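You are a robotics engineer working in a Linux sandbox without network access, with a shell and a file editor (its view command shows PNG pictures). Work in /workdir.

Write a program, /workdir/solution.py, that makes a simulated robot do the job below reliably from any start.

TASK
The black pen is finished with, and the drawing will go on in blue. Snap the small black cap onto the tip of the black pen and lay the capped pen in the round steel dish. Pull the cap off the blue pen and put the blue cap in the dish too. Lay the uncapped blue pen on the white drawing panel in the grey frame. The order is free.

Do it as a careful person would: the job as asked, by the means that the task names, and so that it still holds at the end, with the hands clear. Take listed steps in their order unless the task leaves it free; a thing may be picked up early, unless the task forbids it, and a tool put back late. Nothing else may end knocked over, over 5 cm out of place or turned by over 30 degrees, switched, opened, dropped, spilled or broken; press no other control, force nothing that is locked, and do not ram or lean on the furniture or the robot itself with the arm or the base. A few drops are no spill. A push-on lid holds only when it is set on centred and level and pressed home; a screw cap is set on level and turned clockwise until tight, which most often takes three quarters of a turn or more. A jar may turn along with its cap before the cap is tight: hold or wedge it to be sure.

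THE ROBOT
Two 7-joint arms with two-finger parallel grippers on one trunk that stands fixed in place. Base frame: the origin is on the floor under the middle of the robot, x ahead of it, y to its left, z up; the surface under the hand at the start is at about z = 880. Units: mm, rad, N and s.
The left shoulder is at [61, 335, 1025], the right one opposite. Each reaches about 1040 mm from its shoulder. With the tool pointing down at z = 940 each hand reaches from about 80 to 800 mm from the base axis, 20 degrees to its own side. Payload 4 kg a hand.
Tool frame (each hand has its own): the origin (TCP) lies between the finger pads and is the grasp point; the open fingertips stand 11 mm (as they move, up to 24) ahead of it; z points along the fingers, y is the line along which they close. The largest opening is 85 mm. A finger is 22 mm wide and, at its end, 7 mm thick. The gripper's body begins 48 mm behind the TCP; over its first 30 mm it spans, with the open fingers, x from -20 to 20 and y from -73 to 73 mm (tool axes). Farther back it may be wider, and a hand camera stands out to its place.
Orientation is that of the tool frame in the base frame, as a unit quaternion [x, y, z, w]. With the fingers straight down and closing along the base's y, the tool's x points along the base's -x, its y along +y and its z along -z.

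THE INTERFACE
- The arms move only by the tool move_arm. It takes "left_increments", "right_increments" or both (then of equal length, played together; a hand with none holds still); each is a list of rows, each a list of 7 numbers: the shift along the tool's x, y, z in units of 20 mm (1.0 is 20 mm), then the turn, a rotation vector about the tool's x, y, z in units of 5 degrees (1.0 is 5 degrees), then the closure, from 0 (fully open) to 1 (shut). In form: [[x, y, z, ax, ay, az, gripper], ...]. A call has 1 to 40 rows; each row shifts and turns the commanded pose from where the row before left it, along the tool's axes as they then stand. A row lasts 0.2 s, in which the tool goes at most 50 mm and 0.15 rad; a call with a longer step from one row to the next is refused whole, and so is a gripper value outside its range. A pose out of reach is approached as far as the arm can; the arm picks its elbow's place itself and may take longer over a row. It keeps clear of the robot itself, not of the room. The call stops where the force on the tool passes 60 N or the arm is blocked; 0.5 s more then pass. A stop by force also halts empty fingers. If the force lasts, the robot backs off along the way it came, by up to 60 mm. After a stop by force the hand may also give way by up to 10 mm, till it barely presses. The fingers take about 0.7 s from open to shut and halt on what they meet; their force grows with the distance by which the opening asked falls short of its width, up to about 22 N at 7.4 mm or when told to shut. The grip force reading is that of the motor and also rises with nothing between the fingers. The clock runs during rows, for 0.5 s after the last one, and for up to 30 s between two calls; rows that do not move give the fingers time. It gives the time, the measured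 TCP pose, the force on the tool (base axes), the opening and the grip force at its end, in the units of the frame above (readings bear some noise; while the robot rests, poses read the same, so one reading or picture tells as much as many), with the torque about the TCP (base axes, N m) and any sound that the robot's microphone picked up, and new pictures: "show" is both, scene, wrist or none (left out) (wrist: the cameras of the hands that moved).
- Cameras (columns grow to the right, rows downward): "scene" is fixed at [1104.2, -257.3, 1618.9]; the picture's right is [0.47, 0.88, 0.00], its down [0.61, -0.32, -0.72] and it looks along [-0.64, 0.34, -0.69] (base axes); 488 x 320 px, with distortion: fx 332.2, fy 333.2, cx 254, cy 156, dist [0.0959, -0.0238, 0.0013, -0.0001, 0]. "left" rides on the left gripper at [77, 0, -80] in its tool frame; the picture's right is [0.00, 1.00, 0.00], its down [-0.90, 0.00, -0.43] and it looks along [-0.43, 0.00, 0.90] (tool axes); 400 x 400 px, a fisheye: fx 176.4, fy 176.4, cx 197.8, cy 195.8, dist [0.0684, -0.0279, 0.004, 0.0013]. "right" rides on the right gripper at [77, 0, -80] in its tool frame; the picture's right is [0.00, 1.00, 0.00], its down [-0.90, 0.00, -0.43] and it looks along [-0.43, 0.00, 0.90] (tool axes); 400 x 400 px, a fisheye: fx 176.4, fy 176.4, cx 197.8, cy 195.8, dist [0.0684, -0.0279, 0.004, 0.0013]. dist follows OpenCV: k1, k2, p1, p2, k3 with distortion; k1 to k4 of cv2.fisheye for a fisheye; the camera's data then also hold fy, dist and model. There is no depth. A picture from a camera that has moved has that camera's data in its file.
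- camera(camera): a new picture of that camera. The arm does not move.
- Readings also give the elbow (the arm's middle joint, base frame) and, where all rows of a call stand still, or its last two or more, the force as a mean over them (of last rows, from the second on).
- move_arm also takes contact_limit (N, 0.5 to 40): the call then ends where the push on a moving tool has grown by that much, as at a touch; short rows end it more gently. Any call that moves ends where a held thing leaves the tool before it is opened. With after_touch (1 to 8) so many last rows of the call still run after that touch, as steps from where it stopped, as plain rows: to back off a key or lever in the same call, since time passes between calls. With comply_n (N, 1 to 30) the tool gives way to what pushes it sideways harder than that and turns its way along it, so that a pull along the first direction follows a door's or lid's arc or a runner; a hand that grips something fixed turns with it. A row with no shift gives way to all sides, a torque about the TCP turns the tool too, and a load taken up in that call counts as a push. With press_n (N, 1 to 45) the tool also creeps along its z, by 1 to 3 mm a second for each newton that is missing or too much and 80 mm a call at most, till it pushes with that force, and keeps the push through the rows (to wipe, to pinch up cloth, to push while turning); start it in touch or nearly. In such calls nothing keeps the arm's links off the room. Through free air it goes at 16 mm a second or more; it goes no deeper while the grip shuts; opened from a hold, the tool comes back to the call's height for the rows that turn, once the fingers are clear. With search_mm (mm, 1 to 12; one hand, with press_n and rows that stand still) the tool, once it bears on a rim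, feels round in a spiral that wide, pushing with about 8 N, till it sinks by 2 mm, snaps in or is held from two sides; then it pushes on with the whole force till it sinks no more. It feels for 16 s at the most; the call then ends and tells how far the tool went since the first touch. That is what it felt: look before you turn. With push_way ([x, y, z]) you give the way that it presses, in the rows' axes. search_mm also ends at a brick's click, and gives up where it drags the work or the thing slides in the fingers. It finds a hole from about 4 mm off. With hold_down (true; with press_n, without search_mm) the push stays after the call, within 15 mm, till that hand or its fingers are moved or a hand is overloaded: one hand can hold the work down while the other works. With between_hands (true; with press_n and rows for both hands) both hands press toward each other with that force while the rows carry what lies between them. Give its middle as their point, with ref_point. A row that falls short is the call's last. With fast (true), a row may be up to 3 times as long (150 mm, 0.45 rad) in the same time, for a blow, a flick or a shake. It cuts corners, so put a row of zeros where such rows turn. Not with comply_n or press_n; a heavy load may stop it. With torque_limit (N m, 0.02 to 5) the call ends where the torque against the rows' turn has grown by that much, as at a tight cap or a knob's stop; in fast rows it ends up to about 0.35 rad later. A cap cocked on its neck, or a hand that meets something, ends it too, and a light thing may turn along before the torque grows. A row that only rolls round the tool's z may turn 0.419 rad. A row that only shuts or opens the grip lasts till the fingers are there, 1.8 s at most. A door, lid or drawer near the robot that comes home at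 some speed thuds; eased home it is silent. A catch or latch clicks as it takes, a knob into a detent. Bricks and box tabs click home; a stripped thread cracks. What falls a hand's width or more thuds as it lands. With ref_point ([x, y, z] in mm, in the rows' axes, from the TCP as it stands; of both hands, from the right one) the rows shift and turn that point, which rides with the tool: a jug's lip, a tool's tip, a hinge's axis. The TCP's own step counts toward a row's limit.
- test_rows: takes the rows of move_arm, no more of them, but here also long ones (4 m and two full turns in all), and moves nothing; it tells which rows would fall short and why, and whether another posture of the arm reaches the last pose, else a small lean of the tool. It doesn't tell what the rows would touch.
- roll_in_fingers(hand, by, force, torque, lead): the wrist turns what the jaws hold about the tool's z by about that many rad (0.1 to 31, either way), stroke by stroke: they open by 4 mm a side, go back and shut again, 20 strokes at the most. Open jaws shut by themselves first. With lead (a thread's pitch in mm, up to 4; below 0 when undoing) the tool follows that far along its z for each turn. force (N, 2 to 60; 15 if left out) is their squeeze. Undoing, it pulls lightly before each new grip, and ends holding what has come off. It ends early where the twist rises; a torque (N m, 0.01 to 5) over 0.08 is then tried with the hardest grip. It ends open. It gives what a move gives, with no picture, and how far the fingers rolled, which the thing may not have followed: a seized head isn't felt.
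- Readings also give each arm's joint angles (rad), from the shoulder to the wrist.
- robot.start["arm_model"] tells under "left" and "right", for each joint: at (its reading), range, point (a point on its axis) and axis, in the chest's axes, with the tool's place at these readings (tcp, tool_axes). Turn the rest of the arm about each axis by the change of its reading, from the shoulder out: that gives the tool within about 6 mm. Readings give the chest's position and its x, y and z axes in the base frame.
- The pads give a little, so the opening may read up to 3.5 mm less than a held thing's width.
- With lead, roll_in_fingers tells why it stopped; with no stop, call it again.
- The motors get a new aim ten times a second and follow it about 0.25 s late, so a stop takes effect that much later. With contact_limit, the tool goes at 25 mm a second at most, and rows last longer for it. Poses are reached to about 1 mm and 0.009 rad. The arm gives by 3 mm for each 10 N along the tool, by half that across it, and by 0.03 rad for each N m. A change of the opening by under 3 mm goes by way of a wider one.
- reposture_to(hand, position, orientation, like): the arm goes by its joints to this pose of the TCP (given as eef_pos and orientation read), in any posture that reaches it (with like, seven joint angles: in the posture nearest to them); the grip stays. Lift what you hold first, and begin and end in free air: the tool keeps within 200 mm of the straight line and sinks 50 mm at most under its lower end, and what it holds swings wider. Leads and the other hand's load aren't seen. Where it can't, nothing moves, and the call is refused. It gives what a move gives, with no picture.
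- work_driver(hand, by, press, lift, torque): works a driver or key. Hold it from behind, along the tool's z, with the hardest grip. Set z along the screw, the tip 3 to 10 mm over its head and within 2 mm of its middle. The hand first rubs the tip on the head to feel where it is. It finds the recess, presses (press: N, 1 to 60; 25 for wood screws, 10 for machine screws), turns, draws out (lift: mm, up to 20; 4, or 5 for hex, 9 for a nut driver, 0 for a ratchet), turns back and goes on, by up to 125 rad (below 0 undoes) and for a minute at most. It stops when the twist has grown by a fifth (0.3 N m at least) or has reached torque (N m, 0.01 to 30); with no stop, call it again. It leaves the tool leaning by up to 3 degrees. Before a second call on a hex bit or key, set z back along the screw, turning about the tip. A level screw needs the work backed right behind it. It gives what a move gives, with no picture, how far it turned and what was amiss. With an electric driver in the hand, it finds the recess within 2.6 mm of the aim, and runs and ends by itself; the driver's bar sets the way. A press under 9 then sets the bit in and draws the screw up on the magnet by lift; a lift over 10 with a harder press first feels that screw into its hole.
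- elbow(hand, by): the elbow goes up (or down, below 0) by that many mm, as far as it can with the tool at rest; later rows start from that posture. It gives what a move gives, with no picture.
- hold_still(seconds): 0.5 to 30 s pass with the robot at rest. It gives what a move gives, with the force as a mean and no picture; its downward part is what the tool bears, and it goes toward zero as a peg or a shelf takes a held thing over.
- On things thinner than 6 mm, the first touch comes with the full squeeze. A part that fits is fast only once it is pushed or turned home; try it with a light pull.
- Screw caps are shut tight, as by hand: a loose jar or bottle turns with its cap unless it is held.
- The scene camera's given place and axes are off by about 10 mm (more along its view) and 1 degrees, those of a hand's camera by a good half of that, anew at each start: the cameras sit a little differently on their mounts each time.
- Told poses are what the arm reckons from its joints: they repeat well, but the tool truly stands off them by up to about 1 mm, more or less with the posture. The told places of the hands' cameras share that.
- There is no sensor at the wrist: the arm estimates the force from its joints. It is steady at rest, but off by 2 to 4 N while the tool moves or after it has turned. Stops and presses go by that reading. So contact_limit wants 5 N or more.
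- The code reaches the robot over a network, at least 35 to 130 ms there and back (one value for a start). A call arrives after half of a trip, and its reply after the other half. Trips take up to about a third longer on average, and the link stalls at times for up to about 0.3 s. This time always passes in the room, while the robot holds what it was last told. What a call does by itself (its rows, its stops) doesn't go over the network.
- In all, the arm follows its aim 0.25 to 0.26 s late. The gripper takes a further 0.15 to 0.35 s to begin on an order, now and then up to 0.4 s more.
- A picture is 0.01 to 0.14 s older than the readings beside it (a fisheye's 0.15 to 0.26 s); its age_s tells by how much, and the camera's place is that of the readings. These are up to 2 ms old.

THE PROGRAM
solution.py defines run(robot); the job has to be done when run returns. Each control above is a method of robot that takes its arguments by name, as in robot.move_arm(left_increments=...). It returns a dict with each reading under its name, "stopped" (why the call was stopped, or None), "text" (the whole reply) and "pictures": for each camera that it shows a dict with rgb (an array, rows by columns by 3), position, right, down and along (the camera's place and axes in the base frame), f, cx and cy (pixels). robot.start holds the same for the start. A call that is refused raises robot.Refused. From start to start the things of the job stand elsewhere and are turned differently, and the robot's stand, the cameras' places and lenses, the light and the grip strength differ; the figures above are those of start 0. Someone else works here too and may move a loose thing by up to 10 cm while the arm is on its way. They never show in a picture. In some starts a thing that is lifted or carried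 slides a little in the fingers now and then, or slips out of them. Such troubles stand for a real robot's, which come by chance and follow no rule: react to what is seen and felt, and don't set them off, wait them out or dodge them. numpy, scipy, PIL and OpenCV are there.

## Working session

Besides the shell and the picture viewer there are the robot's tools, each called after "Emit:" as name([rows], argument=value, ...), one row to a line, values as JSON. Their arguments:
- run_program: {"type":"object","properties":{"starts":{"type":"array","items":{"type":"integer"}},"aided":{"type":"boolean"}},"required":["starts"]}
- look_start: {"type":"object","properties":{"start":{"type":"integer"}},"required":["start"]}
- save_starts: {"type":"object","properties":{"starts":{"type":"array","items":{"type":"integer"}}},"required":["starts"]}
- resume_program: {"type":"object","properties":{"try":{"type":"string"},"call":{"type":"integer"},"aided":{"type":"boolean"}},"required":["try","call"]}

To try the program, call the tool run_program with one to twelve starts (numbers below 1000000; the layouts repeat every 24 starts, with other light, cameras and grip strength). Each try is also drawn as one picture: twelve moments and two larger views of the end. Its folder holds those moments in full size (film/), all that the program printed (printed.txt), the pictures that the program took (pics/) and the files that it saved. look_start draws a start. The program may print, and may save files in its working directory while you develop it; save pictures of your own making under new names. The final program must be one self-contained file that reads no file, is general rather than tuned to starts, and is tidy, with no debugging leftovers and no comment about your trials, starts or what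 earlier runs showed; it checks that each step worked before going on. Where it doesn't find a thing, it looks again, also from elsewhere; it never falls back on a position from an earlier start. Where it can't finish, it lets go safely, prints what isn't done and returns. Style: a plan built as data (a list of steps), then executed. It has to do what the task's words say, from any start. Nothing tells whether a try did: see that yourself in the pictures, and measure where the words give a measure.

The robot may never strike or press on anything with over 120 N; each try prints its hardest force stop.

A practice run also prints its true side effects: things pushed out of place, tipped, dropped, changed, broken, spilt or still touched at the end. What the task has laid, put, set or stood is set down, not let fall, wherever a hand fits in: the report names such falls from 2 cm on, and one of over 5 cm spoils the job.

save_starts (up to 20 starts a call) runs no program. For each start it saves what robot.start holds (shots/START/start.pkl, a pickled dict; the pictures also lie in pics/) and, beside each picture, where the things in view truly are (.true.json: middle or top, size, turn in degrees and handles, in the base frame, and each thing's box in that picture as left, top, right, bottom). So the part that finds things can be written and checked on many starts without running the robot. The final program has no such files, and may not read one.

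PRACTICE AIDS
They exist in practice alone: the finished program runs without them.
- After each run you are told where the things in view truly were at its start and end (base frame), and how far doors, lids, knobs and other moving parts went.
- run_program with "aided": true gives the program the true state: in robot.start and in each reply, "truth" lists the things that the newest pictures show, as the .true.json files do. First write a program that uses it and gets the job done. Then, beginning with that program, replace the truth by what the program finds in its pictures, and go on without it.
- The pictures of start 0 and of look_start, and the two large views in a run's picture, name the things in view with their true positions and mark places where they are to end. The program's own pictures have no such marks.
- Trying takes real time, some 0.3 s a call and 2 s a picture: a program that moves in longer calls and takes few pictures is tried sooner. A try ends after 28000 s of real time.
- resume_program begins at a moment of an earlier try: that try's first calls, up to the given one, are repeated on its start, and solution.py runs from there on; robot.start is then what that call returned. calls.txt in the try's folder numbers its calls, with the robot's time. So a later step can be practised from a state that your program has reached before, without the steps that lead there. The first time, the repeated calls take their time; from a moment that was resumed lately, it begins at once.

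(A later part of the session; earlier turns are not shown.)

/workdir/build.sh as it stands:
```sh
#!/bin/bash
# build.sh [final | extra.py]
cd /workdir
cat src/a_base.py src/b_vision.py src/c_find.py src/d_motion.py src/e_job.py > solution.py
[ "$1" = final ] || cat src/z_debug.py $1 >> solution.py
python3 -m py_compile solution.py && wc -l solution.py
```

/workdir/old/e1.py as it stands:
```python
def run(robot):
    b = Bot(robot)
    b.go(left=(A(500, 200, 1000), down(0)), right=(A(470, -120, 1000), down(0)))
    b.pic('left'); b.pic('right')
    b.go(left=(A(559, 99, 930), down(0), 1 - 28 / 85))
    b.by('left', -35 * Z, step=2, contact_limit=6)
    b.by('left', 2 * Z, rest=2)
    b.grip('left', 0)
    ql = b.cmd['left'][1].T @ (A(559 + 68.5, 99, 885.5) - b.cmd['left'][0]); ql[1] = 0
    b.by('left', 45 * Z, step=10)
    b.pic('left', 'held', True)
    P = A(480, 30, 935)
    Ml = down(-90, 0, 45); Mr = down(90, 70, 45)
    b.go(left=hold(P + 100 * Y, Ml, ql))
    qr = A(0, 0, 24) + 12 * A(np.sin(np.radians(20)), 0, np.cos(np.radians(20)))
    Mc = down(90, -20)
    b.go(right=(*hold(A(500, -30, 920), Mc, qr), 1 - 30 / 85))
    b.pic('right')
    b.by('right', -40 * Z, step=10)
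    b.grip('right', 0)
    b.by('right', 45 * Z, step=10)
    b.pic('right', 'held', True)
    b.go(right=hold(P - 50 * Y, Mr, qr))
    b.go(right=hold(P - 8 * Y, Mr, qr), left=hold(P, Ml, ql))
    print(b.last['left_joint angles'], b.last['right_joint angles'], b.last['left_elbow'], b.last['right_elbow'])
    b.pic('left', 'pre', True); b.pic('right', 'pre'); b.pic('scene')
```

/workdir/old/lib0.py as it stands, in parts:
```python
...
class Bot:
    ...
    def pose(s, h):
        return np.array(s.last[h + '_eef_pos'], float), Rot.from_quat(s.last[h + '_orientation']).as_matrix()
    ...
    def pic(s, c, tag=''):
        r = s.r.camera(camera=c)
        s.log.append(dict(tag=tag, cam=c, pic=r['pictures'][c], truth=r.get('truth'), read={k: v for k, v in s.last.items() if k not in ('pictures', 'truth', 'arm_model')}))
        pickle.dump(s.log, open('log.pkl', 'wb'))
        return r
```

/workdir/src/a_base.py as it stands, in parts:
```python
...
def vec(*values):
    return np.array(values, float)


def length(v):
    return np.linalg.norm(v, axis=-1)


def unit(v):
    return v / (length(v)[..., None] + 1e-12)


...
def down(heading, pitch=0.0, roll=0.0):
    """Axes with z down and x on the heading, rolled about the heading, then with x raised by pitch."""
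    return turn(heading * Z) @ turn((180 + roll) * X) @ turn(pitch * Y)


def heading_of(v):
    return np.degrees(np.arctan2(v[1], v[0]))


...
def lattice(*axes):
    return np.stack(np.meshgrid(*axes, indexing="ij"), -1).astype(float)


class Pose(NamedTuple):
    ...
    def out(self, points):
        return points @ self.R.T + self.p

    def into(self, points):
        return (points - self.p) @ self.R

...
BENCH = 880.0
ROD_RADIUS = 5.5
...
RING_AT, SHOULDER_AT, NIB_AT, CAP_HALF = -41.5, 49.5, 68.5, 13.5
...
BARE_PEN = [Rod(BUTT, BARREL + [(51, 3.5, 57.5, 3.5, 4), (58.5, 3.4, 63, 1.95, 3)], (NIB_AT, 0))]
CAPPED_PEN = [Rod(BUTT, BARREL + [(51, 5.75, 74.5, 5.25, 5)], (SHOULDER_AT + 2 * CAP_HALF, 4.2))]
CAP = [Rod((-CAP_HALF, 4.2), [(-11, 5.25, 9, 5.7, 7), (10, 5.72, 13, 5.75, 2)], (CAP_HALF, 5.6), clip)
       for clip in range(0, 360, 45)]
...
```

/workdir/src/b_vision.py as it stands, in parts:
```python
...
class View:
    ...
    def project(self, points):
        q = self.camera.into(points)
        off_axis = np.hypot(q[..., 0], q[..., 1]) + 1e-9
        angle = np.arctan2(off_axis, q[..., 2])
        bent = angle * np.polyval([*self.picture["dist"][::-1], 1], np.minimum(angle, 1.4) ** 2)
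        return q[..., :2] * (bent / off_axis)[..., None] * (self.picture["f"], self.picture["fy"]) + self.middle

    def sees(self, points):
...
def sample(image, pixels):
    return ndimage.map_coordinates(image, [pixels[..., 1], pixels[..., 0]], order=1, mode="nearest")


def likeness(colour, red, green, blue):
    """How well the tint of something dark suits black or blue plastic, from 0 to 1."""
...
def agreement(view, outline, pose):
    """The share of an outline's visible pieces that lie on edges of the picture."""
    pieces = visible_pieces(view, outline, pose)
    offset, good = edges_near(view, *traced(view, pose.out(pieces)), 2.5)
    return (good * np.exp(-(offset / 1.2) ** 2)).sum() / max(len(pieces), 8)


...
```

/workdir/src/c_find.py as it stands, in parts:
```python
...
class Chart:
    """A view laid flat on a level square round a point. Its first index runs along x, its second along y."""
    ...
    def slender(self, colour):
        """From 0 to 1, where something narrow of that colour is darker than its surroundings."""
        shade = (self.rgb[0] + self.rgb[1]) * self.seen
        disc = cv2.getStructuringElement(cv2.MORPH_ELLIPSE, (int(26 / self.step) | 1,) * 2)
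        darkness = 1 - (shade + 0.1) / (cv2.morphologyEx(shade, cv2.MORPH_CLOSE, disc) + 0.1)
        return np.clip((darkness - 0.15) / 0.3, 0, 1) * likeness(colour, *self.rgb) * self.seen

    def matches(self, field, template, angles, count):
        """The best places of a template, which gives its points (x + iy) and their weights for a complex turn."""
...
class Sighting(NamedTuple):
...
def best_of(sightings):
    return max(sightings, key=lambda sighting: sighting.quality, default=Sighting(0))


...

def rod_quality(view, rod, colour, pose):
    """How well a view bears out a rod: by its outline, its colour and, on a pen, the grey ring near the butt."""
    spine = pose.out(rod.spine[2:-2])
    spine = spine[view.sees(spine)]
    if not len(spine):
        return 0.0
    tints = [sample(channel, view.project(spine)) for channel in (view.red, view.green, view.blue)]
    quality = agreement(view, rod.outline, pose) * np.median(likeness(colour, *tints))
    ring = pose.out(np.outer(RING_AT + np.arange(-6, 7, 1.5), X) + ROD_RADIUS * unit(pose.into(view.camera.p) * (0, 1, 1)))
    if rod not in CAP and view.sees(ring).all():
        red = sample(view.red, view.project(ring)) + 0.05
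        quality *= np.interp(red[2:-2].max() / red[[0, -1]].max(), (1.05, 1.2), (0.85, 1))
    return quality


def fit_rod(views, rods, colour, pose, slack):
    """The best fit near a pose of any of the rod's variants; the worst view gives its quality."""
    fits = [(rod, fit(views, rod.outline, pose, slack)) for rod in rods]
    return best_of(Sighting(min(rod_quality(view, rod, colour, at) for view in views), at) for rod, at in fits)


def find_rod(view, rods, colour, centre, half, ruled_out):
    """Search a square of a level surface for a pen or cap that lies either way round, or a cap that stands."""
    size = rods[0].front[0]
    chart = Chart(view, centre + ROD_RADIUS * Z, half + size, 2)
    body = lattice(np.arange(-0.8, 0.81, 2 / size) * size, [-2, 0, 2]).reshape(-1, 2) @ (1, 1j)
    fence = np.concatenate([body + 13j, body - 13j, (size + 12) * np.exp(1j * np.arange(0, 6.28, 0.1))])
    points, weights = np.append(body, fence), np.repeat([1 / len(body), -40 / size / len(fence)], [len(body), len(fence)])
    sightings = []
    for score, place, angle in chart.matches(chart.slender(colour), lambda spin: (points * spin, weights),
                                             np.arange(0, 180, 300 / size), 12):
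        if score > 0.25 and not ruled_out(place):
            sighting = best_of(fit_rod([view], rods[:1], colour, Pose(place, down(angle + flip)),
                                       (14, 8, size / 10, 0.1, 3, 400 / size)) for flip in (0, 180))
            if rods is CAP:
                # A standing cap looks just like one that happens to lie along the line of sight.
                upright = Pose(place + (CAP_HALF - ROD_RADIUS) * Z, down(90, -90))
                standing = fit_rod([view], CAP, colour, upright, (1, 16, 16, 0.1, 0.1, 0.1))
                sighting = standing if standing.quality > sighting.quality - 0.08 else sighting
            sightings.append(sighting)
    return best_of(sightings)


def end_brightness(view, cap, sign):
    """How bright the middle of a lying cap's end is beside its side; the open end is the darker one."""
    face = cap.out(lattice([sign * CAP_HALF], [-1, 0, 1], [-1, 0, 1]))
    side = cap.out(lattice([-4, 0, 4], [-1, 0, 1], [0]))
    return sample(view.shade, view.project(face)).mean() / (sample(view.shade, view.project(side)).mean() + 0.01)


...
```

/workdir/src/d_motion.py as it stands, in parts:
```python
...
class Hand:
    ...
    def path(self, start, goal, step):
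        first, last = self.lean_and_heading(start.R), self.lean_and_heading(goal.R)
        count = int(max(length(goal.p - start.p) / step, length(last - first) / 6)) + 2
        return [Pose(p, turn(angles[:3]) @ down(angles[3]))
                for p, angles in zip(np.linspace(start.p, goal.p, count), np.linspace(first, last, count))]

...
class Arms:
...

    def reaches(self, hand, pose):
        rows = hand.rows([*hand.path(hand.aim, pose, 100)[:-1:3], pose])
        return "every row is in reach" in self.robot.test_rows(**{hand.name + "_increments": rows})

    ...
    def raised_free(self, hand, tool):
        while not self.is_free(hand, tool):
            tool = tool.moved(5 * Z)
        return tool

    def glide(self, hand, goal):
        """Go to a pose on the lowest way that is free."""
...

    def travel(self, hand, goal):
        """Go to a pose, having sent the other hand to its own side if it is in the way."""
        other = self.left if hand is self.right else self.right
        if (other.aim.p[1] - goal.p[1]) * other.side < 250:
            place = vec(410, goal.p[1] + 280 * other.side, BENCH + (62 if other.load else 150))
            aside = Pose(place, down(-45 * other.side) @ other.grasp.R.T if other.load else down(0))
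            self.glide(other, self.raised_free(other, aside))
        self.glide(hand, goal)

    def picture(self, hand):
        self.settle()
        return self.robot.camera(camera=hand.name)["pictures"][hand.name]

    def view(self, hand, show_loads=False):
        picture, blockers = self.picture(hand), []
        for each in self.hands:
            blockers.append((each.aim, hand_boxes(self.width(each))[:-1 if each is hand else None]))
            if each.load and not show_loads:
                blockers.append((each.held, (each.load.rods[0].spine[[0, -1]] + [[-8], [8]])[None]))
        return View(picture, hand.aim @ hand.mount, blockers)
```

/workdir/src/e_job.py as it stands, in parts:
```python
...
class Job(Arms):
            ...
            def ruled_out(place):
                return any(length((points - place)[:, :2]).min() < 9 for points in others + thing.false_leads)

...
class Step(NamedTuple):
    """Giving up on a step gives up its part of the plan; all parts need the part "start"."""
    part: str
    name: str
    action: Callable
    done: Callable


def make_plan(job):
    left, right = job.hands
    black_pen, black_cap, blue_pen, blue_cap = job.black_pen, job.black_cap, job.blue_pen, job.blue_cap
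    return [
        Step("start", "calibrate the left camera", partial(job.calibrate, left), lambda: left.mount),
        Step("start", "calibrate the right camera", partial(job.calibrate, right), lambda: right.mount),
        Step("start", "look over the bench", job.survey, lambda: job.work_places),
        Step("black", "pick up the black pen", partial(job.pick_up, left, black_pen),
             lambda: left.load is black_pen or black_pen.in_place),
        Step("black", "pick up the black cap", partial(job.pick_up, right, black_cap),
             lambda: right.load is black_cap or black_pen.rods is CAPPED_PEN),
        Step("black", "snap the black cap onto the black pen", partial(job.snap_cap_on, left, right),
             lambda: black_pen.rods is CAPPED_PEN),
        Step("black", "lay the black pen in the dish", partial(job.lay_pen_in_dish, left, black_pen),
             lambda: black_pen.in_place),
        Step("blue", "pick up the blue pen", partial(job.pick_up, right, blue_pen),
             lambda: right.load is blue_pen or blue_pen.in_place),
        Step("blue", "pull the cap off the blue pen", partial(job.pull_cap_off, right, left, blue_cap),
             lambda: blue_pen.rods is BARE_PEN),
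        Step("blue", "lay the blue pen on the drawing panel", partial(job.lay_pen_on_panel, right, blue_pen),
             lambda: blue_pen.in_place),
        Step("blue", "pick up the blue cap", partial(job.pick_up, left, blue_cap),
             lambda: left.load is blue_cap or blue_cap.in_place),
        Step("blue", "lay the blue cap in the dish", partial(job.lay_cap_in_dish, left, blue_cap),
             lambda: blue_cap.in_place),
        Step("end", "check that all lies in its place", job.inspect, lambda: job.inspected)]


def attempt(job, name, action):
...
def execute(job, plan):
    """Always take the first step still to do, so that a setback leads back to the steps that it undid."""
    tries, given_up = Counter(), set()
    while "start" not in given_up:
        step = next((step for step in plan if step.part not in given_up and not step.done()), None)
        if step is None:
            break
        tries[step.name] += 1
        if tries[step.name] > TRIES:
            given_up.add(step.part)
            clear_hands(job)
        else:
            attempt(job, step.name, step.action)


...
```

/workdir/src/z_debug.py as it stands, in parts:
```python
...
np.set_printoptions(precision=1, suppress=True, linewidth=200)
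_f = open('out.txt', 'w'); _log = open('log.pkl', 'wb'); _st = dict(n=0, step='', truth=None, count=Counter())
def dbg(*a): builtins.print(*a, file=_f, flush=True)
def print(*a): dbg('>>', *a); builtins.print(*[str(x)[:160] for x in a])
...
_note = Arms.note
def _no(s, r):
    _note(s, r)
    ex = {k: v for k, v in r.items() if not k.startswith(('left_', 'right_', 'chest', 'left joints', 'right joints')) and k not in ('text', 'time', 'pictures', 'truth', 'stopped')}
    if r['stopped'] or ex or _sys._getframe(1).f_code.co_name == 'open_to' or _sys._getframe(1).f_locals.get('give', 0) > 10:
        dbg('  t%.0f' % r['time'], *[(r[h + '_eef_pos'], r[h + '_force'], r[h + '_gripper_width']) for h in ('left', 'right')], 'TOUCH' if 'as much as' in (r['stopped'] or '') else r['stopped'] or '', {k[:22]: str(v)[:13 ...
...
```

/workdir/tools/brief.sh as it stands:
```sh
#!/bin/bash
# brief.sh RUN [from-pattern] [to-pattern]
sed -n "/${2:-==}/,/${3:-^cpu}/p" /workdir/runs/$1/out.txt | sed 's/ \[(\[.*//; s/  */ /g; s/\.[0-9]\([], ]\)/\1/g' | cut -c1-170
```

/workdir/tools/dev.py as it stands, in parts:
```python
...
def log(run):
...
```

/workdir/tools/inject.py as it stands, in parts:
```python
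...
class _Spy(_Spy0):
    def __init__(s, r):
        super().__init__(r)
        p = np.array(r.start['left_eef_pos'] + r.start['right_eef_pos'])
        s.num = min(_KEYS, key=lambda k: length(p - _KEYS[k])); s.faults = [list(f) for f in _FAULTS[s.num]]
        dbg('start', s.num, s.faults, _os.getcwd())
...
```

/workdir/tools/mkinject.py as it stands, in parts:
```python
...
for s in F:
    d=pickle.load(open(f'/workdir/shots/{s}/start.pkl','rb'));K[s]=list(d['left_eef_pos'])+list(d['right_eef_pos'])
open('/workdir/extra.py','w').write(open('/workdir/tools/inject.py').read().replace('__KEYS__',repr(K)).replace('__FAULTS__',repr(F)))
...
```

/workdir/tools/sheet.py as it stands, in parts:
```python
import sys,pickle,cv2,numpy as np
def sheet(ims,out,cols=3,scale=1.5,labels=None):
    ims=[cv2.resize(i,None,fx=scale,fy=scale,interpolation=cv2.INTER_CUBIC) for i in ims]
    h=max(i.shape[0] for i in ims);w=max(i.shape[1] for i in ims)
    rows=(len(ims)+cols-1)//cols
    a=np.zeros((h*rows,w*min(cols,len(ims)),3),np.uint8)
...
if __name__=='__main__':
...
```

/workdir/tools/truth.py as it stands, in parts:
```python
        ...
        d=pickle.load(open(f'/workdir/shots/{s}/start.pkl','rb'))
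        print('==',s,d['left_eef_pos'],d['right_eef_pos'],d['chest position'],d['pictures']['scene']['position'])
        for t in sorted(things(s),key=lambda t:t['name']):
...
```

```bash
cd /workdir && python3 - <<'E'
import pickle,numpy as np
d=pickle.load(open('shots/9/start.pkl','rb'))
m=d['arm_model']['right']
print(m)
print(d['right_joint angles'],d['right_eef_pos'],d['right_elbow'],d['chest position'])
for s in range(0,24):
    d=pickle.load(open(f'shots/{s}/start.pkl','rb'));print(s,np.round(d['right_joint angles'],1)[[0,2,4]],np.round(d['left_joint angles'],1)[[0,2,4]],round(d['chest position'][2]),end=' | ')
p='src/c_find.py';s=open(p).read()
old=s[s.index("def rod_quality"):s.index("def fit_rod")]
new='''def rod_quality(view, rod, colour, pose):
    """How well a view bears out a rod, by its outline and its colour."""
    across = 3 * unit(np.cross(pose.into(view.camera.p), X))
    strip = pose.out(np.concatenate([rod.spine[2:-2] + side * across for side in (-1, 0, 1)]))
    pixels = view.project(strip[view.sees(strip)])
    if not len(pixels):
        return 0.0
    share = likeness(colour, *(sample(channel, pixels) for channel in (view.red, view.green, view.blue))).mean()
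    return agreement(view, rod.outline, pose) * np.interp(share, (0.1, 0.4) if colour == "blue" else (0.6, 0.9), (0, 1))


def lacks_ring(view, pen):
    """Whether the grey ring near a pen's butt is missing, as it is when the pose is the wrong way round."""
    facing = ROD_RADIUS * unit(pen.into(view.camera.p) * (0, 1, 1))
    line = pen.out(np.outer(RING_AT + np.arange(-6, 7, 1.5), X) + facing)
    red = sample(view.red, view.project(line)) + 0.05
    return view.sees(line).all() and red[2:-2].max() < 1.12 * red[[0, -1]].max()


'''
s=s.replace(old,new)
old=s[s.index("def find_rod"):s.index("def end_brightness")]
new='''def rod_at(view, rods, colour, place, heading):
    """The best reading of a slender patch: a pen or cap that lies either way round, or a cap that stands."""
    size = rods[0].front[0]
    lying = [fit_rod([view], rods[:1], colour, Pose(place, down(heading + flip)), (14, 8, size / 10, 0.1, 3, 400 / size))
             for flip in (0, 180)]
    if rods is not CAP:
        return best_of(Sighting(quality - 0.12 * lacks_ring(view, pose), pose) for quality, pose in lying)
    upright = Pose(place + (CAP_HALF - ROD_RADIUS) * Z, down(90, -90))
    standing = fit_rod([view], rods[:1], colour, upright, (1, 16, 16, 0.1, 0.1, 0.1))
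    # A standing cap looks just like one that happens to lie along the line of sight.
    return standing if standing.quality > best_of(lying).quality - 0.08 else best_of(lying)


def find_rod(view, rods, colour, centre, half, ruled_out):
    """Search a square of a level surface for a pen or a cap."""
    size = rods[0].front[0]
    chart = Chart(view, centre + ROD_RADIUS * Z, half + size, 2)
    body = lattice(np.arange(-0.8, 0.81, 2 / size) * size, [-2, 0, 2]).reshape(-1, 2) @ (1, 1j)
    fence = np.concatenate([body + 13j, body - 13j, (size + 12) * np.exp(1j * np.arange(0, 6.28, 0.1))])
    weights = np.repeat([1 / len(body), -40 / size / len(fence)], [len(body), len(fence)])
    patches = chart.matches(chart.slender(colour), lambda spin: (np.append(body, fence) * spin, weights),
                            np.arange(0, 180, 300 / size), 12)
    return best_of(rod_at(view, rods, colour, place, heading)
                   for score, place, heading in patches if score > 0.25 and not ruled_out(place))


'''
s=s.replace(old,new);open(p,'w').write(s)
E
cat > /tmp/t.py <<'E'
exec(open('/workdir/tools/dev.py').read())
import os
R={}
for d in sorted(glob.glob('runs/01[3-6]*')):
    for v in log(os.path.basename(d)):
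        for t in v.l['truth'] or []:
            if t['name']=='pen' and t['size'][0]<20 and abs(t['tilt']-90)<3 and t['centre'][2]<893:
                p=Pose(vec(*t['centre']),down(t['yaw']+90))
                if length((p.p-v.camera.p)[:2])>1.1*(v.camera.p[2]-BENCH): continue
                across = 3 * unit(np.cross(p.into(v.camera.p), X));strip = p.out(np.concatenate([BARE_PEN[0].spine[2:-2] + side * across for side in (-1, 0, 1)]))
                if v.sees(strip).mean()<.5: continue
                px=v.project(strip[v.sees(strip)]);c=[sample(ch,px) for ch in (v.red,v.green,v.blue)]
                b,k=likeness('blue',*c).mean(),likeness('black',*c).mean();R.setdefault(b>.15,[]).append((b,k))
for k,a in R.items(): print(k,len(a),np.percentile(a,[0,2,50,98,100],axis=0).T)
E
python3 /tmp/t.py
```

```text
{'at': [-0.47508, 0.37996, -1.21039, 1.51023, 0.35675, 1.49662, 2.40419], 'range': [[-3.05433, 3.05433], [-2.19911, 2.19911], [-3.05433, 3.05433], [0.03491, 2.53073], [-3.05433, 3.05433], [-2.04204, 2.04204], [-3.05433, 3.05433]], 'point': [[60.0, -330.0, -128.4], [57.5, -334.8, 0.0], [124.0, -376.1, 195.4], [189.5, -407.3, 393.0], [339.4, -262.9, 379.7], [417.5, -191.8, 371.8], [417.4, -191.8, 204.3]], 'axis': [[0.0, 0.0, 1.0], [0.4574, 0.8893, 0.0], [-0.3298, 0.1696, -0.9287], [-0.6115, 0.7111, 0.3471], [-0.7379, -0.6708, 0.0744], [-0.6728, 0.7399, -0.0012], [-0.0005, 0.0012, 1.0]], 'slides': [False, False, False, False, False, False, False], 'tcp': [417.5, -192.0, 62.3], 'tool_axes': [[-1.0, -0.0005, -0.0005], [-0.0005, 1.0, -0.0011], [0.0005, -0.0012, -1.0]]}
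[-0.475, 0.38, -1.21, 1.51, 0.356, 1.497, 2.403] [417.6, -192.0, 1087.2] [190.1, -406.9, 1418.0] [0.2, 0.0, 1024.9]
0 [ 0.1 -0.6  0.2] [ 0.1 -0.2  0. ] 1025 | 1 [ 0.  -0.6  0.1] [-0.2 -0.6  0.1] 1024 | 2 [ 0.2 -0.5  0.2] [-0.7 -1.5  0.4] 1025 | 3 [ 0.1 -0.6  0.2] [-0.3 -0.8  0.1] 1025 | 4 [-0.2 -0.8  0.2] [-0.  -0.6  0.1] 1025 | 5 [-0.8 -1.5  0.3] [-0.  -0.6  0.2] 1025 | 6 [-0.2 -0.8  0.2] [ 0.6 -0.   0. ] 1025 | 7 [ 0.3 -0.4  0.1] [-0.6 -1.2  0.2] 1025 | 8 [ 0.6 -0.   0. ] [-0.6 -1.4  0.4] 1025 | 9 [-0.5 -1.2  0.4] [-0.  -0.5  0.1] 1025 | 10 [0.6 0.  0. ] [-0.2 -0.6  0.1] 1025 | 11 [ 0.6 -0.   0. ] [ 0.1 -0.2  0. ] 1025 | 12 [-0.4 -0.9  0.2] [ 0.6 -0.   0. ] 1025 | 13 [ 0.6 -0.   0. ] [2.3 1.5 0.5] 1025 | 14 [ 0.6  0.  -0. ] [-0.3 -0.7  0.1] 1025 | 15 [0.6 0.  0. ] [-0.2 -0.5  0.1] 1025 | 16 [ 0.6 -0.1  0. ] [-0.9 -1.6  0.3] 1025 | 17 [ 0.3 -0.4  0.1] [-0.7 -1.4  0.3] 1025 | 18 [-0.1 -0.7  0.2] [-0.2 -0.6  0.1] 1025 | 19 [ 0.4 -0.3  0.1] [-0.  -0.3  0. ] 1025 | 20 [ 0.  -0.6  0.2] [ 0.6 -0.   0. ] 1025 | 21 [-0.8 -1.5  0.4] [ 0.  -0.5  0.1] 1025 | 22 [ 0.7 -0.   0. ] [-0.2 -0.3  0.1] 1025 | 23 [-0.3 -0.9  0.2] [ 0.  -0.5  0.1] 1025 | False 138 [[0. 0. 0. 0. 0.]
 [1. 1. 1. 1. 1.]]
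True 252 [[0.68 0.69 0.84 0.96 0.96]
 [0.04 0.04 0.16 0.31 0.32]]
```

```bash
cd /workdir && python3 - <<'E'
p='src/c_find.py';s=open(p).read()
s=s.replace('np.interp(share, (0.1, 0.4) if colour == "blue" else (0.6, 0.9), (0, 1))','np.interp(share, (0.35, 0.6), (0, 1))');open(p,'w').write(s)

p='src/d_motion.py';s=open(p).read()
old=s[s.index("    def travel(self"):s.index("    def picture(self")]
new='''    def make_way(self, hand, place):
        """Send the other hand to its own side if it is too near a place."""
        other = self.left if hand is self.right else self.right
        if (other.aim.p[1] - place[1]) * other.side < 250:
            aside = Pose(vec(410, place[1] + 280 * other.side, BENCH + (62 if other.load else 150)),
                         down(-45 * other.side) @ other.grasp.R.T if other.load else down(0))
            self.glide(other, self.raised_free(other, aside))

    def travel(self, hand, goal):
        self.make_way(hand, goal.p)
        self.glide(hand, goal)

'''
s=s.replace(old,new)
s=s.replace('''    def reaches(self, hand, pose):
''','''    def reaches(self, hand, pose):
        self.make_way(hand, pose.p)
''')
open(p,'w').write(s)

p='src/e_job.py';s=open(p).read()
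a=s.index('        Step("black", "pick up the black pen"');b=s.index('        Step("end"')
s=s[:a]+'''        Step("black", "pick up the black cap", partial(job.pick_up, right, black_cap),
             lambda: right.load is black_cap or black_pen.rods is CAPPED_PEN),
        Step("black", "pick up the black pen", partial(job.pick_up, left, black_pen),
             lambda: left.load is black_pen or black_pen.in_place),
        Step("black", "snap the black cap onto the black pen", partial(job.snap_cap_on, left, right),
             lambda: black_pen.rods is CAPPED_PEN),
        Step("black", "lay the black pen in the dish", partial(job.lay_pen_in_dish, left, black_pen),
             lambda: black_pen.in_place),
        Step("blue", "pick up the blue pen", partial(job.pick_up, right, blue_pen),
             lambda: right.load is blue_pen or blue_pen.in_place),
        Step("blue", "pull the cap off the blue pen", partial(job.pull_cap_off, right, left, blue_cap),
             lambda: blue_pen.rods is BARE_PEN),
        Step("blue cap", "pick up the blue cap", partial(job.pick_up, left, blue_cap),
             lambda: left.load is blue_cap or blue_cap.in_place),
        Step("blue cap", "lay the blue cap in the dish", partial(job.lay_cap_in_dish, left, blue_cap),
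             lambda: blue_cap.in_place),
        Step("blue pen", "lay the blue pen on the drawing panel", partial(job.lay_pen_on_panel, right, blue_pen),
             lambda: blue_pen.in_place),
'''+s[b:]
s=s.replace('''    """Giving up on a step gives up its part of the plan; all parts need the part "start"."""''','''    """Giving up on a step gives up all the steps whose part begins with its own."""''')
s=s.replace('Step("start", ','Step("", ')
s=s.replace('''    tries, given_up = Counter(), set()
    while "start" not in given_up:
        step = next((step for step in plan if step.part not in given_up and not step.done()), None)
        if step is None:
            break
''','''    tries, given_up = Counter(), ()
    while step := next((step for step in plan if not step.part.startswith(given_up) and not step.done()), None):
''').replace("given_up.add(step.part)","given_up += (step.part,)")
open(p,'w').write(s)

p='src/z_debug.py';s=open(p).read()
s=s.replace("    _note(s, r)\n","    _note(s, r)\n    builtins.print(repr([_st['step'], r['time']] + [[r[h + k] for k in ('_eef_pos', '_orientation', '_joint angles', '_elbow', '_force')] for h in ('left', 'right')]), file=_jf, flush=True)\n")
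s=s.replace("_f = open('out.txt', 'w');","_f = open('out.txt', 'w'); _jf = open('joints.txt', 'w');")
open(p,'w').write(s)
E
./build.sh
cat > tools/joints.py <<'E'
import sys,glob,numpy as np
np.set_printoptions(precision=2,suppress=True,linewidth=200)
lim=np.array([[-3.054,3.054],[-2.199,2.199],[-3.054,3.054],[.035,2.531],[-3.054,3.054],[-2.042,2.042],[-3.054,3.054]])
for d in sorted(glob.glob('/workdir/runs/'+sys.argv[1])):
    L=[eval(l) for l in open(d+'/joints.txt')]
    for k,h in ((2,'L'),(3,'R')):
        q=np.array([l[k][2] for l in L]);m=np.minimum(q-lim[:,0],lim[:,1]-q);i,j=np.unravel_index(m.argmin(),m.shape)
        print(d[14:],h,'margin %.2f j%d'%(m.min(),j+1),L[i][0][:22],np.round(L[i][k][0]),'lowest elbow',min(l[k][3][2] for l in L),end=' | ' if k==2 else '\n')
        if len(sys.argv)>2 and h in sys.argv[2]:
            print();last=None
            for l in L:
                if last is None or np.abs(np.array(l[k][2])-last).max()>.25: last=np.array(l[k][2]);print('   ',l[0][:22].ljust(22),np.round(l[k][0]),last,np.round(l[k][3]))
E
```

```text
1164 solution.py
```

Emit:
run_program(starts=[9,13], aided=true)

```text
start 9: the program ran to its end; ended at 190 s after 124 calls; force stops 0; side effects: spare pen3/cap tipped; picture: runs/017_start9/film.png
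truly, at the start (base frame, mm): pen middle [558.0, 50.0, 885.0], turned -90.0 degrees; steel parts dish middle [558.0, 267.0, 901.0], turned 78.0 degrees; pen middle [558.0, -200.0, 886.0], turned -90.0 degrees; white drawing panel top [798.0, 124.0, 885.0], turned -90.0 degrees; pen cap middle [500.0, -81.0, 893.0], turned -90.0 degrees; pen cap middle [621.0, -201.0, 885.0], turned -90.0 degrees; wavy front clamp lever middle [690.0, 315.0, 894.0], turned to -0.0 degrees (shut 0.0, open 90.0); wavy contour stand middle [719.0, 346.0, 1019.0], turned -135.0 degrees; wavy rear clamp lever middle [740.0, 365.0, 894.0], turned to -0.0 degrees (shut 0.0, open 90.0); pen cap middle [730.0, -423.0, 893.0], turned -70.0 degrees
truly, at the end (base frame, mm): pen middle [558.0, 50.0, 885.0], turned -90.0 degrees; steel parts dish middle [558.0, 267.0, 901.0], turned 78.0 degrees; pen middle [800.0, 85.0, 890.0], turned -58.0 degrees; white drawing panel top [798.0, 124.0, 885.0], turned -90.0 degrees; pen cap middle [524.0, 269.0, 899.0], turned -90.0 degrees; pen cap middle [478.0, -88.0, 885.0], turned -55.0 degrees; wavy front clamp lever middle [690.0, 315.0, 894.0], turned to -0.0 degrees (shut 0.0, open 90.0); wavy contour stand middle [719.0, 346.0, 1019.0], turned -135.0 degrees; wavy rear clamp lever middle [740.0, 365.0, 894.0], turned to -0.0 degrees (shut 0.0, open 90.0); pen cap middle [730.0, -423.0, 893.0], turned -70.0 degrees
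truly, parts that move: wavy front clamp lever turns from 0 (shut) to 90 (open) degrees: -0 at the start, -0 to -0 on the way, -0 at the end; wavy rear clamp lever turns from 0 (shut) to 90 (open) degrees: -0 at the start, -0 to -0 on the way, -0 at the end; spiral front clamp lever turns from 0 (shut) to 90 (open) degrees: -0 at the start, -0 to -0 on the way, -0 at the end; spiral rear clamp lever turns from 0 (shut) to 90 (open) degrees: -0 at the start, -0 to -0 on the way, -0 at the end
pick up the black pen: the right hand did not get to its aim
pick up the black pen: the right hand did not get to its aim
pick up the black pen: the right hand did not get to its aim
pick up the black pen: the right hand did not get to its aim
pick up the black pen: the right hand did not get to its aim
pick up the black pen: the right hand did not get to its aim
Not done: pick up the black cap; pick up the black pen; snap the black cap onto the black pen; lay the black pen in the dish

start 13: the program ran to its end; ended at 129 s after 82 calls; force stops 0; side effects: spare pen3/cap tipped; spare pen3/cap is still touched; picture: runs/017_start13/film.png
truly, at the start (base frame, mm): pen middle [509.0, 49.0, 885.0], turned -90.0 degrees; steel parts dish middle [487.0, 305.0, 901.0], turned -140.0 degrees; pen middle [508.0, -200.0, 886.0], turned -90.0 degrees; white drawing panel top [748.0, 124.0, 885.0], turned -90.0 degrees; pen cap middle [450.0, -81.0, 893.0], turned -90.0 degrees; wavy front clamp lever middle [641.0, 315.0, 894.0], turned to -0.0 degrees (shut 0.0, open 90.0); wavy contour stand middle [669.0, 346.0, 1019.0], turned -135.0 degrees; pen cap middle [571.0, -201.0, 885.0], turned -90.0 degrees; wavy rear clamp lever middle [691.0, 365.0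, 894.0], turned to -0.0 degrees (shut 0.0, open 90.0); spiral front clamp lever middle [741.0, 365.0, 894.0], turned to -0.0 degrees (shut 0.0, open 90.0); spiral contour stand middle [769.0, 396.0, 1029.0], turned -135.0 degrees; drawing frame middle [750.0, 125.0, 883.0], turned -90.0 degrees; white drawing panel middle [748.0, 117.0, 884.0], turned -90.0 degrees; pen middle [759.0, 217.0, 894.0], turned 107.0 degrees
truly, at the end (base frame, mm): pen middle [509.0, 49.0, 885.0], turned -90.0 degrees; steel parts dish middle [487.0, 305.0, 901.0], turned -140.0 degrees; pen middle [508.0, -200.0, 886.0], turned -90.0 degrees; white drawing panel top [748.0, 124.0, 885.0], turned -90.0 degrees; pen cap middle [434.0, -89.0, 915.0], turned -149.0 degrees; pen cap middle [571.0, -201.0, 885.0], turned -90.0 degrees; wavy front clamp lever middle [641.0, 315.0, 894.0], turned to -0.0 degrees (shut 0.0, open 90.0); wavy contour stand middle [669.0, 346.0, 1019.0], turned -135.0 degrees; wavy rear clamp lever middle [691.0, 365.0, 894.0], turned to -0.0 degrees (shut 0.0, open 90.0); white drawing panel middle [748.0, 117.0, 884.0], turned -90.0 degrees; drawing frame middle [750.0, 125.0, 883.0], turned -90.0 degrees; pen cap middle [680.0, -423.0, 893.0], turned -70.0 degrees; spiral front clamp lever middle [741.0, 365.0, 894.0], turned to -0.0 degrees (shut 0.0, open 90.0); spiral contour stand middle [769.0, 396.0, 1029.0], turned -135.0 degrees
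truly, parts that move: wavy front clamp lever turns from 0 (shut) to 90 (open) degrees: -0 at the start, -0 to -0 on the way, -0 at the end; wavy rear clamp lever turns from 0 (shut) to 90 (open) degrees: -0 at the start, -0 to -0 on the way, -0 at the end; spiral front clamp lever turns from 0 (shut) to 90 (open) degrees: -0 at the start, -0 to -0 on the way, -0 at the end
pick up the black pen: the right hand did not get to its aim
pick up the black pen: the right hand did not get to its aim
pick up the black pen: the right hand did not get to its aim
pick up the black pen: the right hand did not get to its aim
pick up the black pen: the right hand did not get to its aim
pick up the black pen: the right hand did not get to its aim
withdraw the right hand: the right hand did not get to its aim
pick up the blue pen: the right hand did not get to its aim
pick up the blue pen: the right hand did not get to its aim
pick up the blue pen: the right hand did not get to its aim
pick up the blue pen: the right hand did not get to its aim
pick up the blue pen: the right hand did not get to its aim
pick up the blue pen: the right hand did not get to its aim
withdraw the right hand: the right hand did not get to its aim
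withdraw the right hand: the right hand did not get to its aim
Not done: pick up the black pen; snap the black cap onto the black pen; lay the black pen in the dish; pick up the blue pen; pull the cap off the blue pen; pick
```

```bash
cd /workdir && python3 tools/joints.py '017*' LR
```

```text
017_start13 L margin 0.58 j6 withdraw the left hand [ 380.  220. 1080.] lowest elbow 1424.8 | 
    calibrate the left cam [ 400.  270. 1090.] [ 1.78  0.26  1.94  1.77 -0.27  1.33  0.19] [  50.  217. 1430.]
    withdraw the left hand [ 380.  220. 1080.] [ 1.6   0.3   1.65  1.71 -0.3   1.46  0.08] [  68.  200. 1425.]
017_start13 R margin -0.03 j5 pick up the blue pen [418. -98. 948.] lowest elbow 1293.9

    calibrate the left cam [ 359. -111. 1152.] [ 0.61  0.14 -0.03  1.37  0.    1.63  2.51] [ 110. -302. 1442.]
    calibrate the right ca [ 400. -110. 1090.] [ 0.79  0.17  0.22  1.54  0.01  1.37 -0.58] [ 114. -284. 1440.]
    look over the bench    [ 600.  -60. 1030.] [ 0.6   0.35  0.18  1.67 -0.11  0.52  0.06] [ 183. -253. 1420.]
    pick up the black cap  [450. -71. 970.] [0.77 0.6  0.03 1.33 0.24 1.45 0.77] [ 235. -167. 1371.]
    pick up the black cap  [450. -77. 961.] [ 1.25  0.87  0.89  1.23 -0.09  1.58 -2.02] [ 168.  -25. 1294.]
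    pick up the black cap  [450. -72. 970.] [0.75 0.61 0.   1.32 0.25 1.46 0.77] [ 239. -170. 1371.]
    pick up the black pen  [ 422. -185.  946.] [-0.79  0.22 -0.91  2.53 -2.15  0.33  3.04] [ 115. -397. 1437.]
    withdraw the right han [ 419. -105.  949.] [ 0.89  0.12  0.34  2.52 -3.07  0.28  3.06] [  98. -293. 1442.]
    pick up the blue pen   [419. -98. 948.] [ 1.33  0.16  0.81  2.52 -2.88  0.29  2.8 ] [  84. -263. 1440.]
    pick up the blue pen   [420. -98. 931.] [ 0.99  0.2   0.43  2.53 -3.05  0.35  2.96] [ 112. -261. 1437.]
017_start9 L margin 0.56 j4 pull the cap off the b [468.  -8. 947.] lowest elbow 1348.9 | 
    calibrate the left cam [ 400.  270. 1090.] [-0.03 -0.01 -0.22  1.74  0.03  1.28 -0.2 ] [  54.  335. 1446.]
    pull the cap off the b [468.  -8. 947.] [ 0.78  0.48 -0.38  1.97  1.37  0.87 -0.56] [ 202.  198. 1398.]
    pull the cap off the b [467. -92. 947.] [ 0.89  0.62 -0.4   1.72  1.28  1.   -0.47] [ 218.  145. 1368.]
    lay the blue cap in th [506. 267. 956.] [-0.15  0.46 -0.42  1.62  0.2   1.11 -0.31] [ 241.  363. 1403.]
    lay the blue pen on th [ 410.  299. 1030.] [-0.27  0.15 -0.41  1.77  0.07  1.24 -0.17] [ 116.  351. 1441.]
    check that all lies in [525. 269. 994.] [-0.1   0.45 -0.36  1.48  0.16  1.25 -0.27] [ 240.  355. 1404.]
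    check that all lies in [ 410.  358. 1030.] [-0.37  0.14 -0.33  1.77  0.05  1.24  0.03] [ 111.  356. 1442.]
    withdraw the left hand [ 380.  220. 1080.] [-0.1   0.09 -0.47  1.67  0.04  1.4  -0.38] [  94.  340. 1444.]
017_start9 R margin -0.00 j4 pick up the black pen [ 435. -195.  947.] lowest elbow 1208.3

    calibrate the left cam [ 418. -192. 1087.] [-0.47  0.38 -1.21  1.51  0.36  1.5   2.4 ] [ 190. -407. 1418.]
    calibrate the right ca [ 399. -110. 1090.] [ 0.17  0.21 -0.55  1.52  0.16  1.38 -0.73] [ 143. -322. 1437.]
    look over the bench    [ 601.  -61. 1031.] [ 0.1   0.4  -0.52  1.65  0.49  0.58 -0.44] [ 222. -319. 1413.]
    pick up the black cap  [499. -71. 970.] [ 0.38  0.78 -0.66  1.15  0.65  1.65  0.57] [ 336. -227. 1326.]
    pick up the black pen  [ 434. -191.  945.] [-1.03  0.48 -1.27  2.53  0.12 -0.26  0.82] [ 150. -499. 1400.]
    withdraw the right han [466. -98. 949.] [-0.16  0.3  -0.8   2.37 -0.74 -0.33  0.8 ] [ 179. -356. 1428.]
    withdraw the right han [ 380. -220. 1080.] [ 0.32  0.07 -0.01  1.68 -0.    1.39 -0.33] [  89. -326. 1445.]
    pick up the blue pen   [ 552. -201.  957.] [ 0.56  0.28  0.21  2.07  0.62  0.28 -0.94] [ 162. -273. 1429.]
    pull the cap off the b [ 495. -211.  952.] [-0.46  1.13 -0.95  1.09  0.01  1.73  0.98] [ 395. -506. 1209.]
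    lay the blue pen on th [679.  19. 947.] [ 0.34  0.69 -0.28  1.41  0.32  0.47 -0.18] [ 313. -247. 1350.]
    lay the blue pen on th [796.  84. 943.] [ 0.41  1.03 -0.3   0.71  0.3   0.81 -0.07] [ 393. -192. 1242.]
    check that all lies in [ 409.  -12. 1030.] [ 0.6   0.41 -0.21  1.4   0.08  1.33 -0.81] [ 202. -240. 1411.]
    check that all lies in [787.  78. 980.] [ 0.39  0.99 -0.33  0.69  0.25  0.88  0.03] [ 387. -204. 1258.]
    withdraw the left hand [ 410.  -59. 1032.] [ 0.48  0.35 -0.24  1.49  0.08  1.31 -0.73] [ 189. -268. 1421.]
    withdraw the right han [ 380. -220. 1082.] [ 0.2   0.07 -0.14  1.67  0.01  1.4  -0.34] [  91. -329. 1444.]
```

View /workdir/runs/016_start9/film.png

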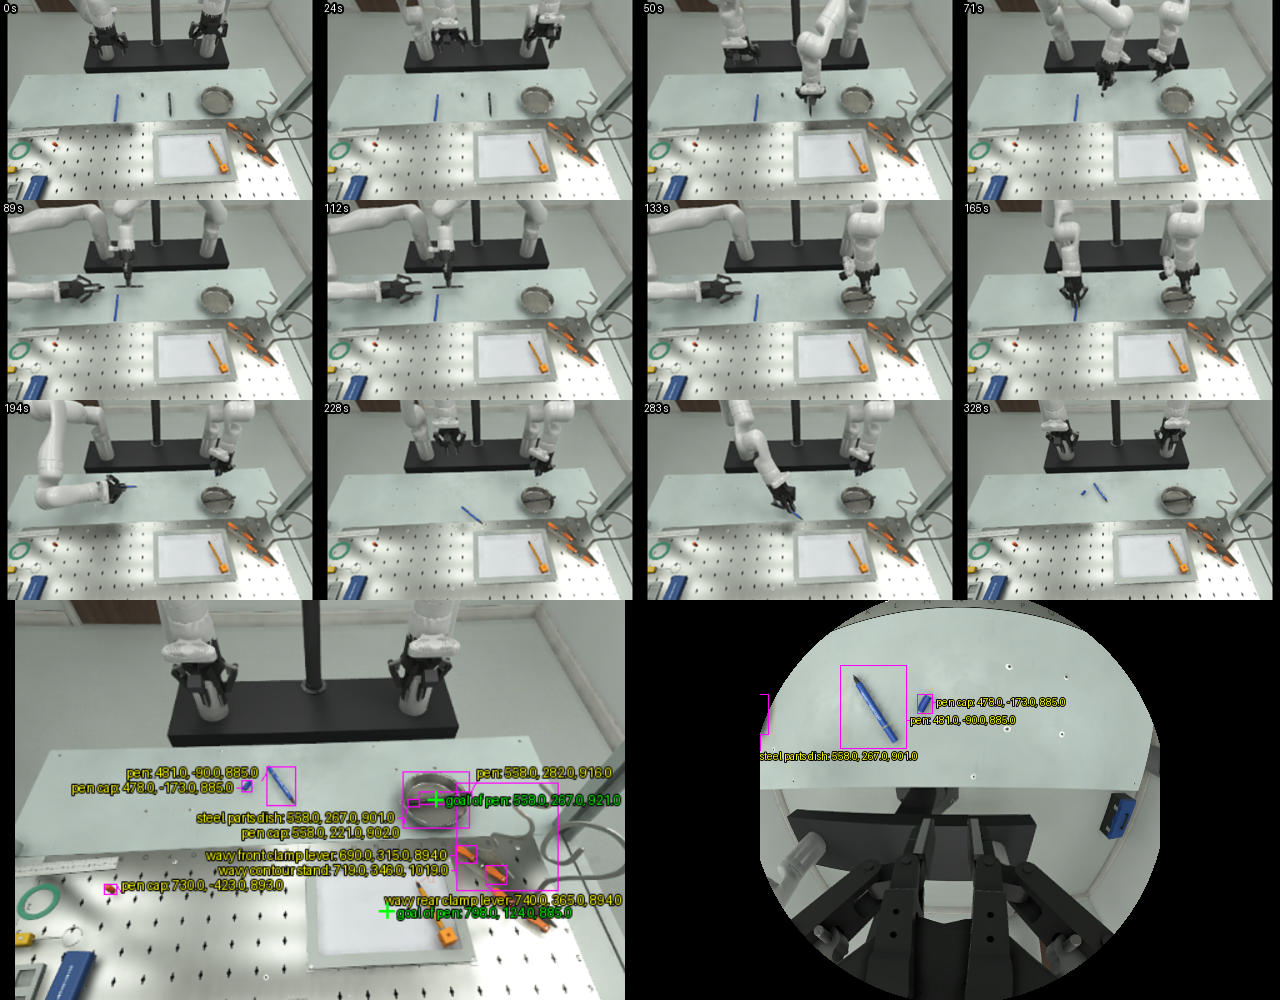

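```bash
cd /workdir && tools/brief.sh 017_start13 'look over' 'pick up the black pen' | head -22; grep -A8 'pick up the black cap' runs/016_start9/out.txt | cut -c1-100; python3 - <<'E'
import json,glob
print(json.load(open(sorted(glob.glob('/workdir/runs/016_start9/pics/*.json'))[5])).keys())
E
```

```text
== look over the bench t20 call 6
 view 0 right [ 399 -110 1090] call 10
 find_rod 0.93 [508 49 885] h-0 t-0.3
 find_rod 0.96 [ 507 -201 881. ] h-0 t-0.8
 find_rod 0.96 [449 -79. 893] h-103 t-90.0
 view 1 left [ 400 269 1089] call 14
 find_dish 0.78 [487 305 893. ] h0 t-0.0
 view 2 right [ 599 -59 1030] call 18
 find_panel 0.78 [748 127 885. ] h90 t0.0
== pick up the black cap t36 call 18
 t38 ([400, 271, 1089], [2, 5, 1], 85.3) ([599, -59, 1030], [-5, 0, 5], 28.1) 
 view 3 right [450. -71 970] call 23
 find_rod 0.98 [450. -87 885] h-88 t-0.3
 view 4 right [449 -77 961] call 27
 find_rod 0.98 [450 -79 893] h-31 t-90.0
 view 5 right [449 -71 970] call 31
 find_rod 0.93 [449 -81 893] h-45 t-90.0
 view 6 right [450 -72 940] call 35
 fit_rod 0.93 [449 -81 893] h-52 t-90.0
 t66 ([399, 270, 1090], [2, 3, 0], 85.3) ([449, -72, 915], [-1, -0, 2], 11.7) 
== pick up the black pen t67 call 40
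== pick up the black cap t61 call 37
  t63 ([558.6, 49.5, 940.0], [1.2, -0.2, -2.5], 10.9) ([410.3, -231.6, 1030.3], [-3.4, -3.1, 0.5], 2
 view 6 right [496.  -72.4 971.1] call 47 [([410, 206, 922], -134, 90), ([558, -200, 886], -90, 90),
    fit_rod 0.87 [503.5 -88.2 885.5] h114.9 t0.3
    fit_rod 0.93 [503.1 -87.1 885.4] h-63.3 t-0.9
    find_rod 0.98 [500.  -81.  893.5] h42.7 t-90.0
 view 7 right [500.  -72.4 940. ] call 51 [([410, 206, 922], -134, 90), ([558, -200, 886], -90, 90),
    fit_rod 0.97 [499.8 -80.7 893.7] h85.6 t-90.0
  t80 ([409.7, 206.3, 940.8], [0.6, -0.4, -1.6], 10.9) ([500.1, -73.4, 916.2], [0.3, 1.3, -0.6], 11.
dict_keys(['position', 'right', 'down', 'along', 'f', 'cx', 'cy', 'fy', 'dist', 'model', 'age_s'])
```

```bash
cd /workdir && python3 - <<'E'
p='src/c_find.py';s=open(p).read()
s=s.replace('standing = fit_rod([view], rods[:1], colour','standing = fit_rod([view], rods, colour');open(p,'w').write(s)
p='src/d_motion.py';s=open(p).read()
s=s.replace('''BENCH + (62 if other.load else 150)),
                         down(-45 * other.side) @ other.grasp.R.T if other.load else down(0))''','''BENCH + (62 if other.load else 150)), down(0))''')
open(p,'w').write(s)
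E
./build.sh
cat > /tmp/t.py <<'E'
exec(open('/workdir/tools/dev.py').read())
import os
out=[];t0=time.time()
for d in sorted(glob.glob('runs/01[3-7]*')):
    for v in log(os.path.basename(d)):
        if v.step not in('pick up the black cap','look over the bench'): continue
        for t in v.l['truth'] or []:
            if t['name']=='pen cap' and t['tilt']<3 and t['centre'][0]<520 and v.sees(vec(*t['centre'])):
                c=vec(*t['centre']);ray=c-v.camera.p;place=c+ray*(-8/ray[2])
                ly=best_of(fit_rod([v],CAP[:1],'black',Pose(place,down(heading_of(ray)+f)),(14,8,1.35,.1,3,30)) for f in (0,180))
                st=fit_rod([v],CAP,'black',Pose(place+8*Z,down(90,-90)),(1,16,16,.1,.1,.1))
                out.append((round(st.quality-ly.quality,2),round(st.quality,2),d[5:],v.n))
print(len(out),(time.time()-t0)/len(out));print([tuple(map(str,o)) for o in sorted(out)[:10]]);print(sorted(float(o[1]) for o in out)[:10])
E
python3 /tmp/t.py
```

```text
1163 solution.py
153 0.4500793538062401
[('-0.12', '0.84', '013_start10', '1'), ('-0.08', '0.91', '015_start44', '1'), ('-0.07', '0.76', '014_start13', '2'), ('-0.07', '0.91', '013_start13', '1'), ('-0.07', '0.91', '017_start13', '1'), ('-0.07', '0.91', '017_start13', '3'), ('-0.06', '0.7', '013_start13', '2'), ('-0.06', '0.9', '014_start3', '1'), ('-0.06', '0.91', '016_start1', '9'), ('-0.05', '0.91', '013_start4', '1')]
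[0.65, 0.7, 0.76, 0.79, 0.8, 0.84, 0.89, 0.89, 0.89, 0.9]
```

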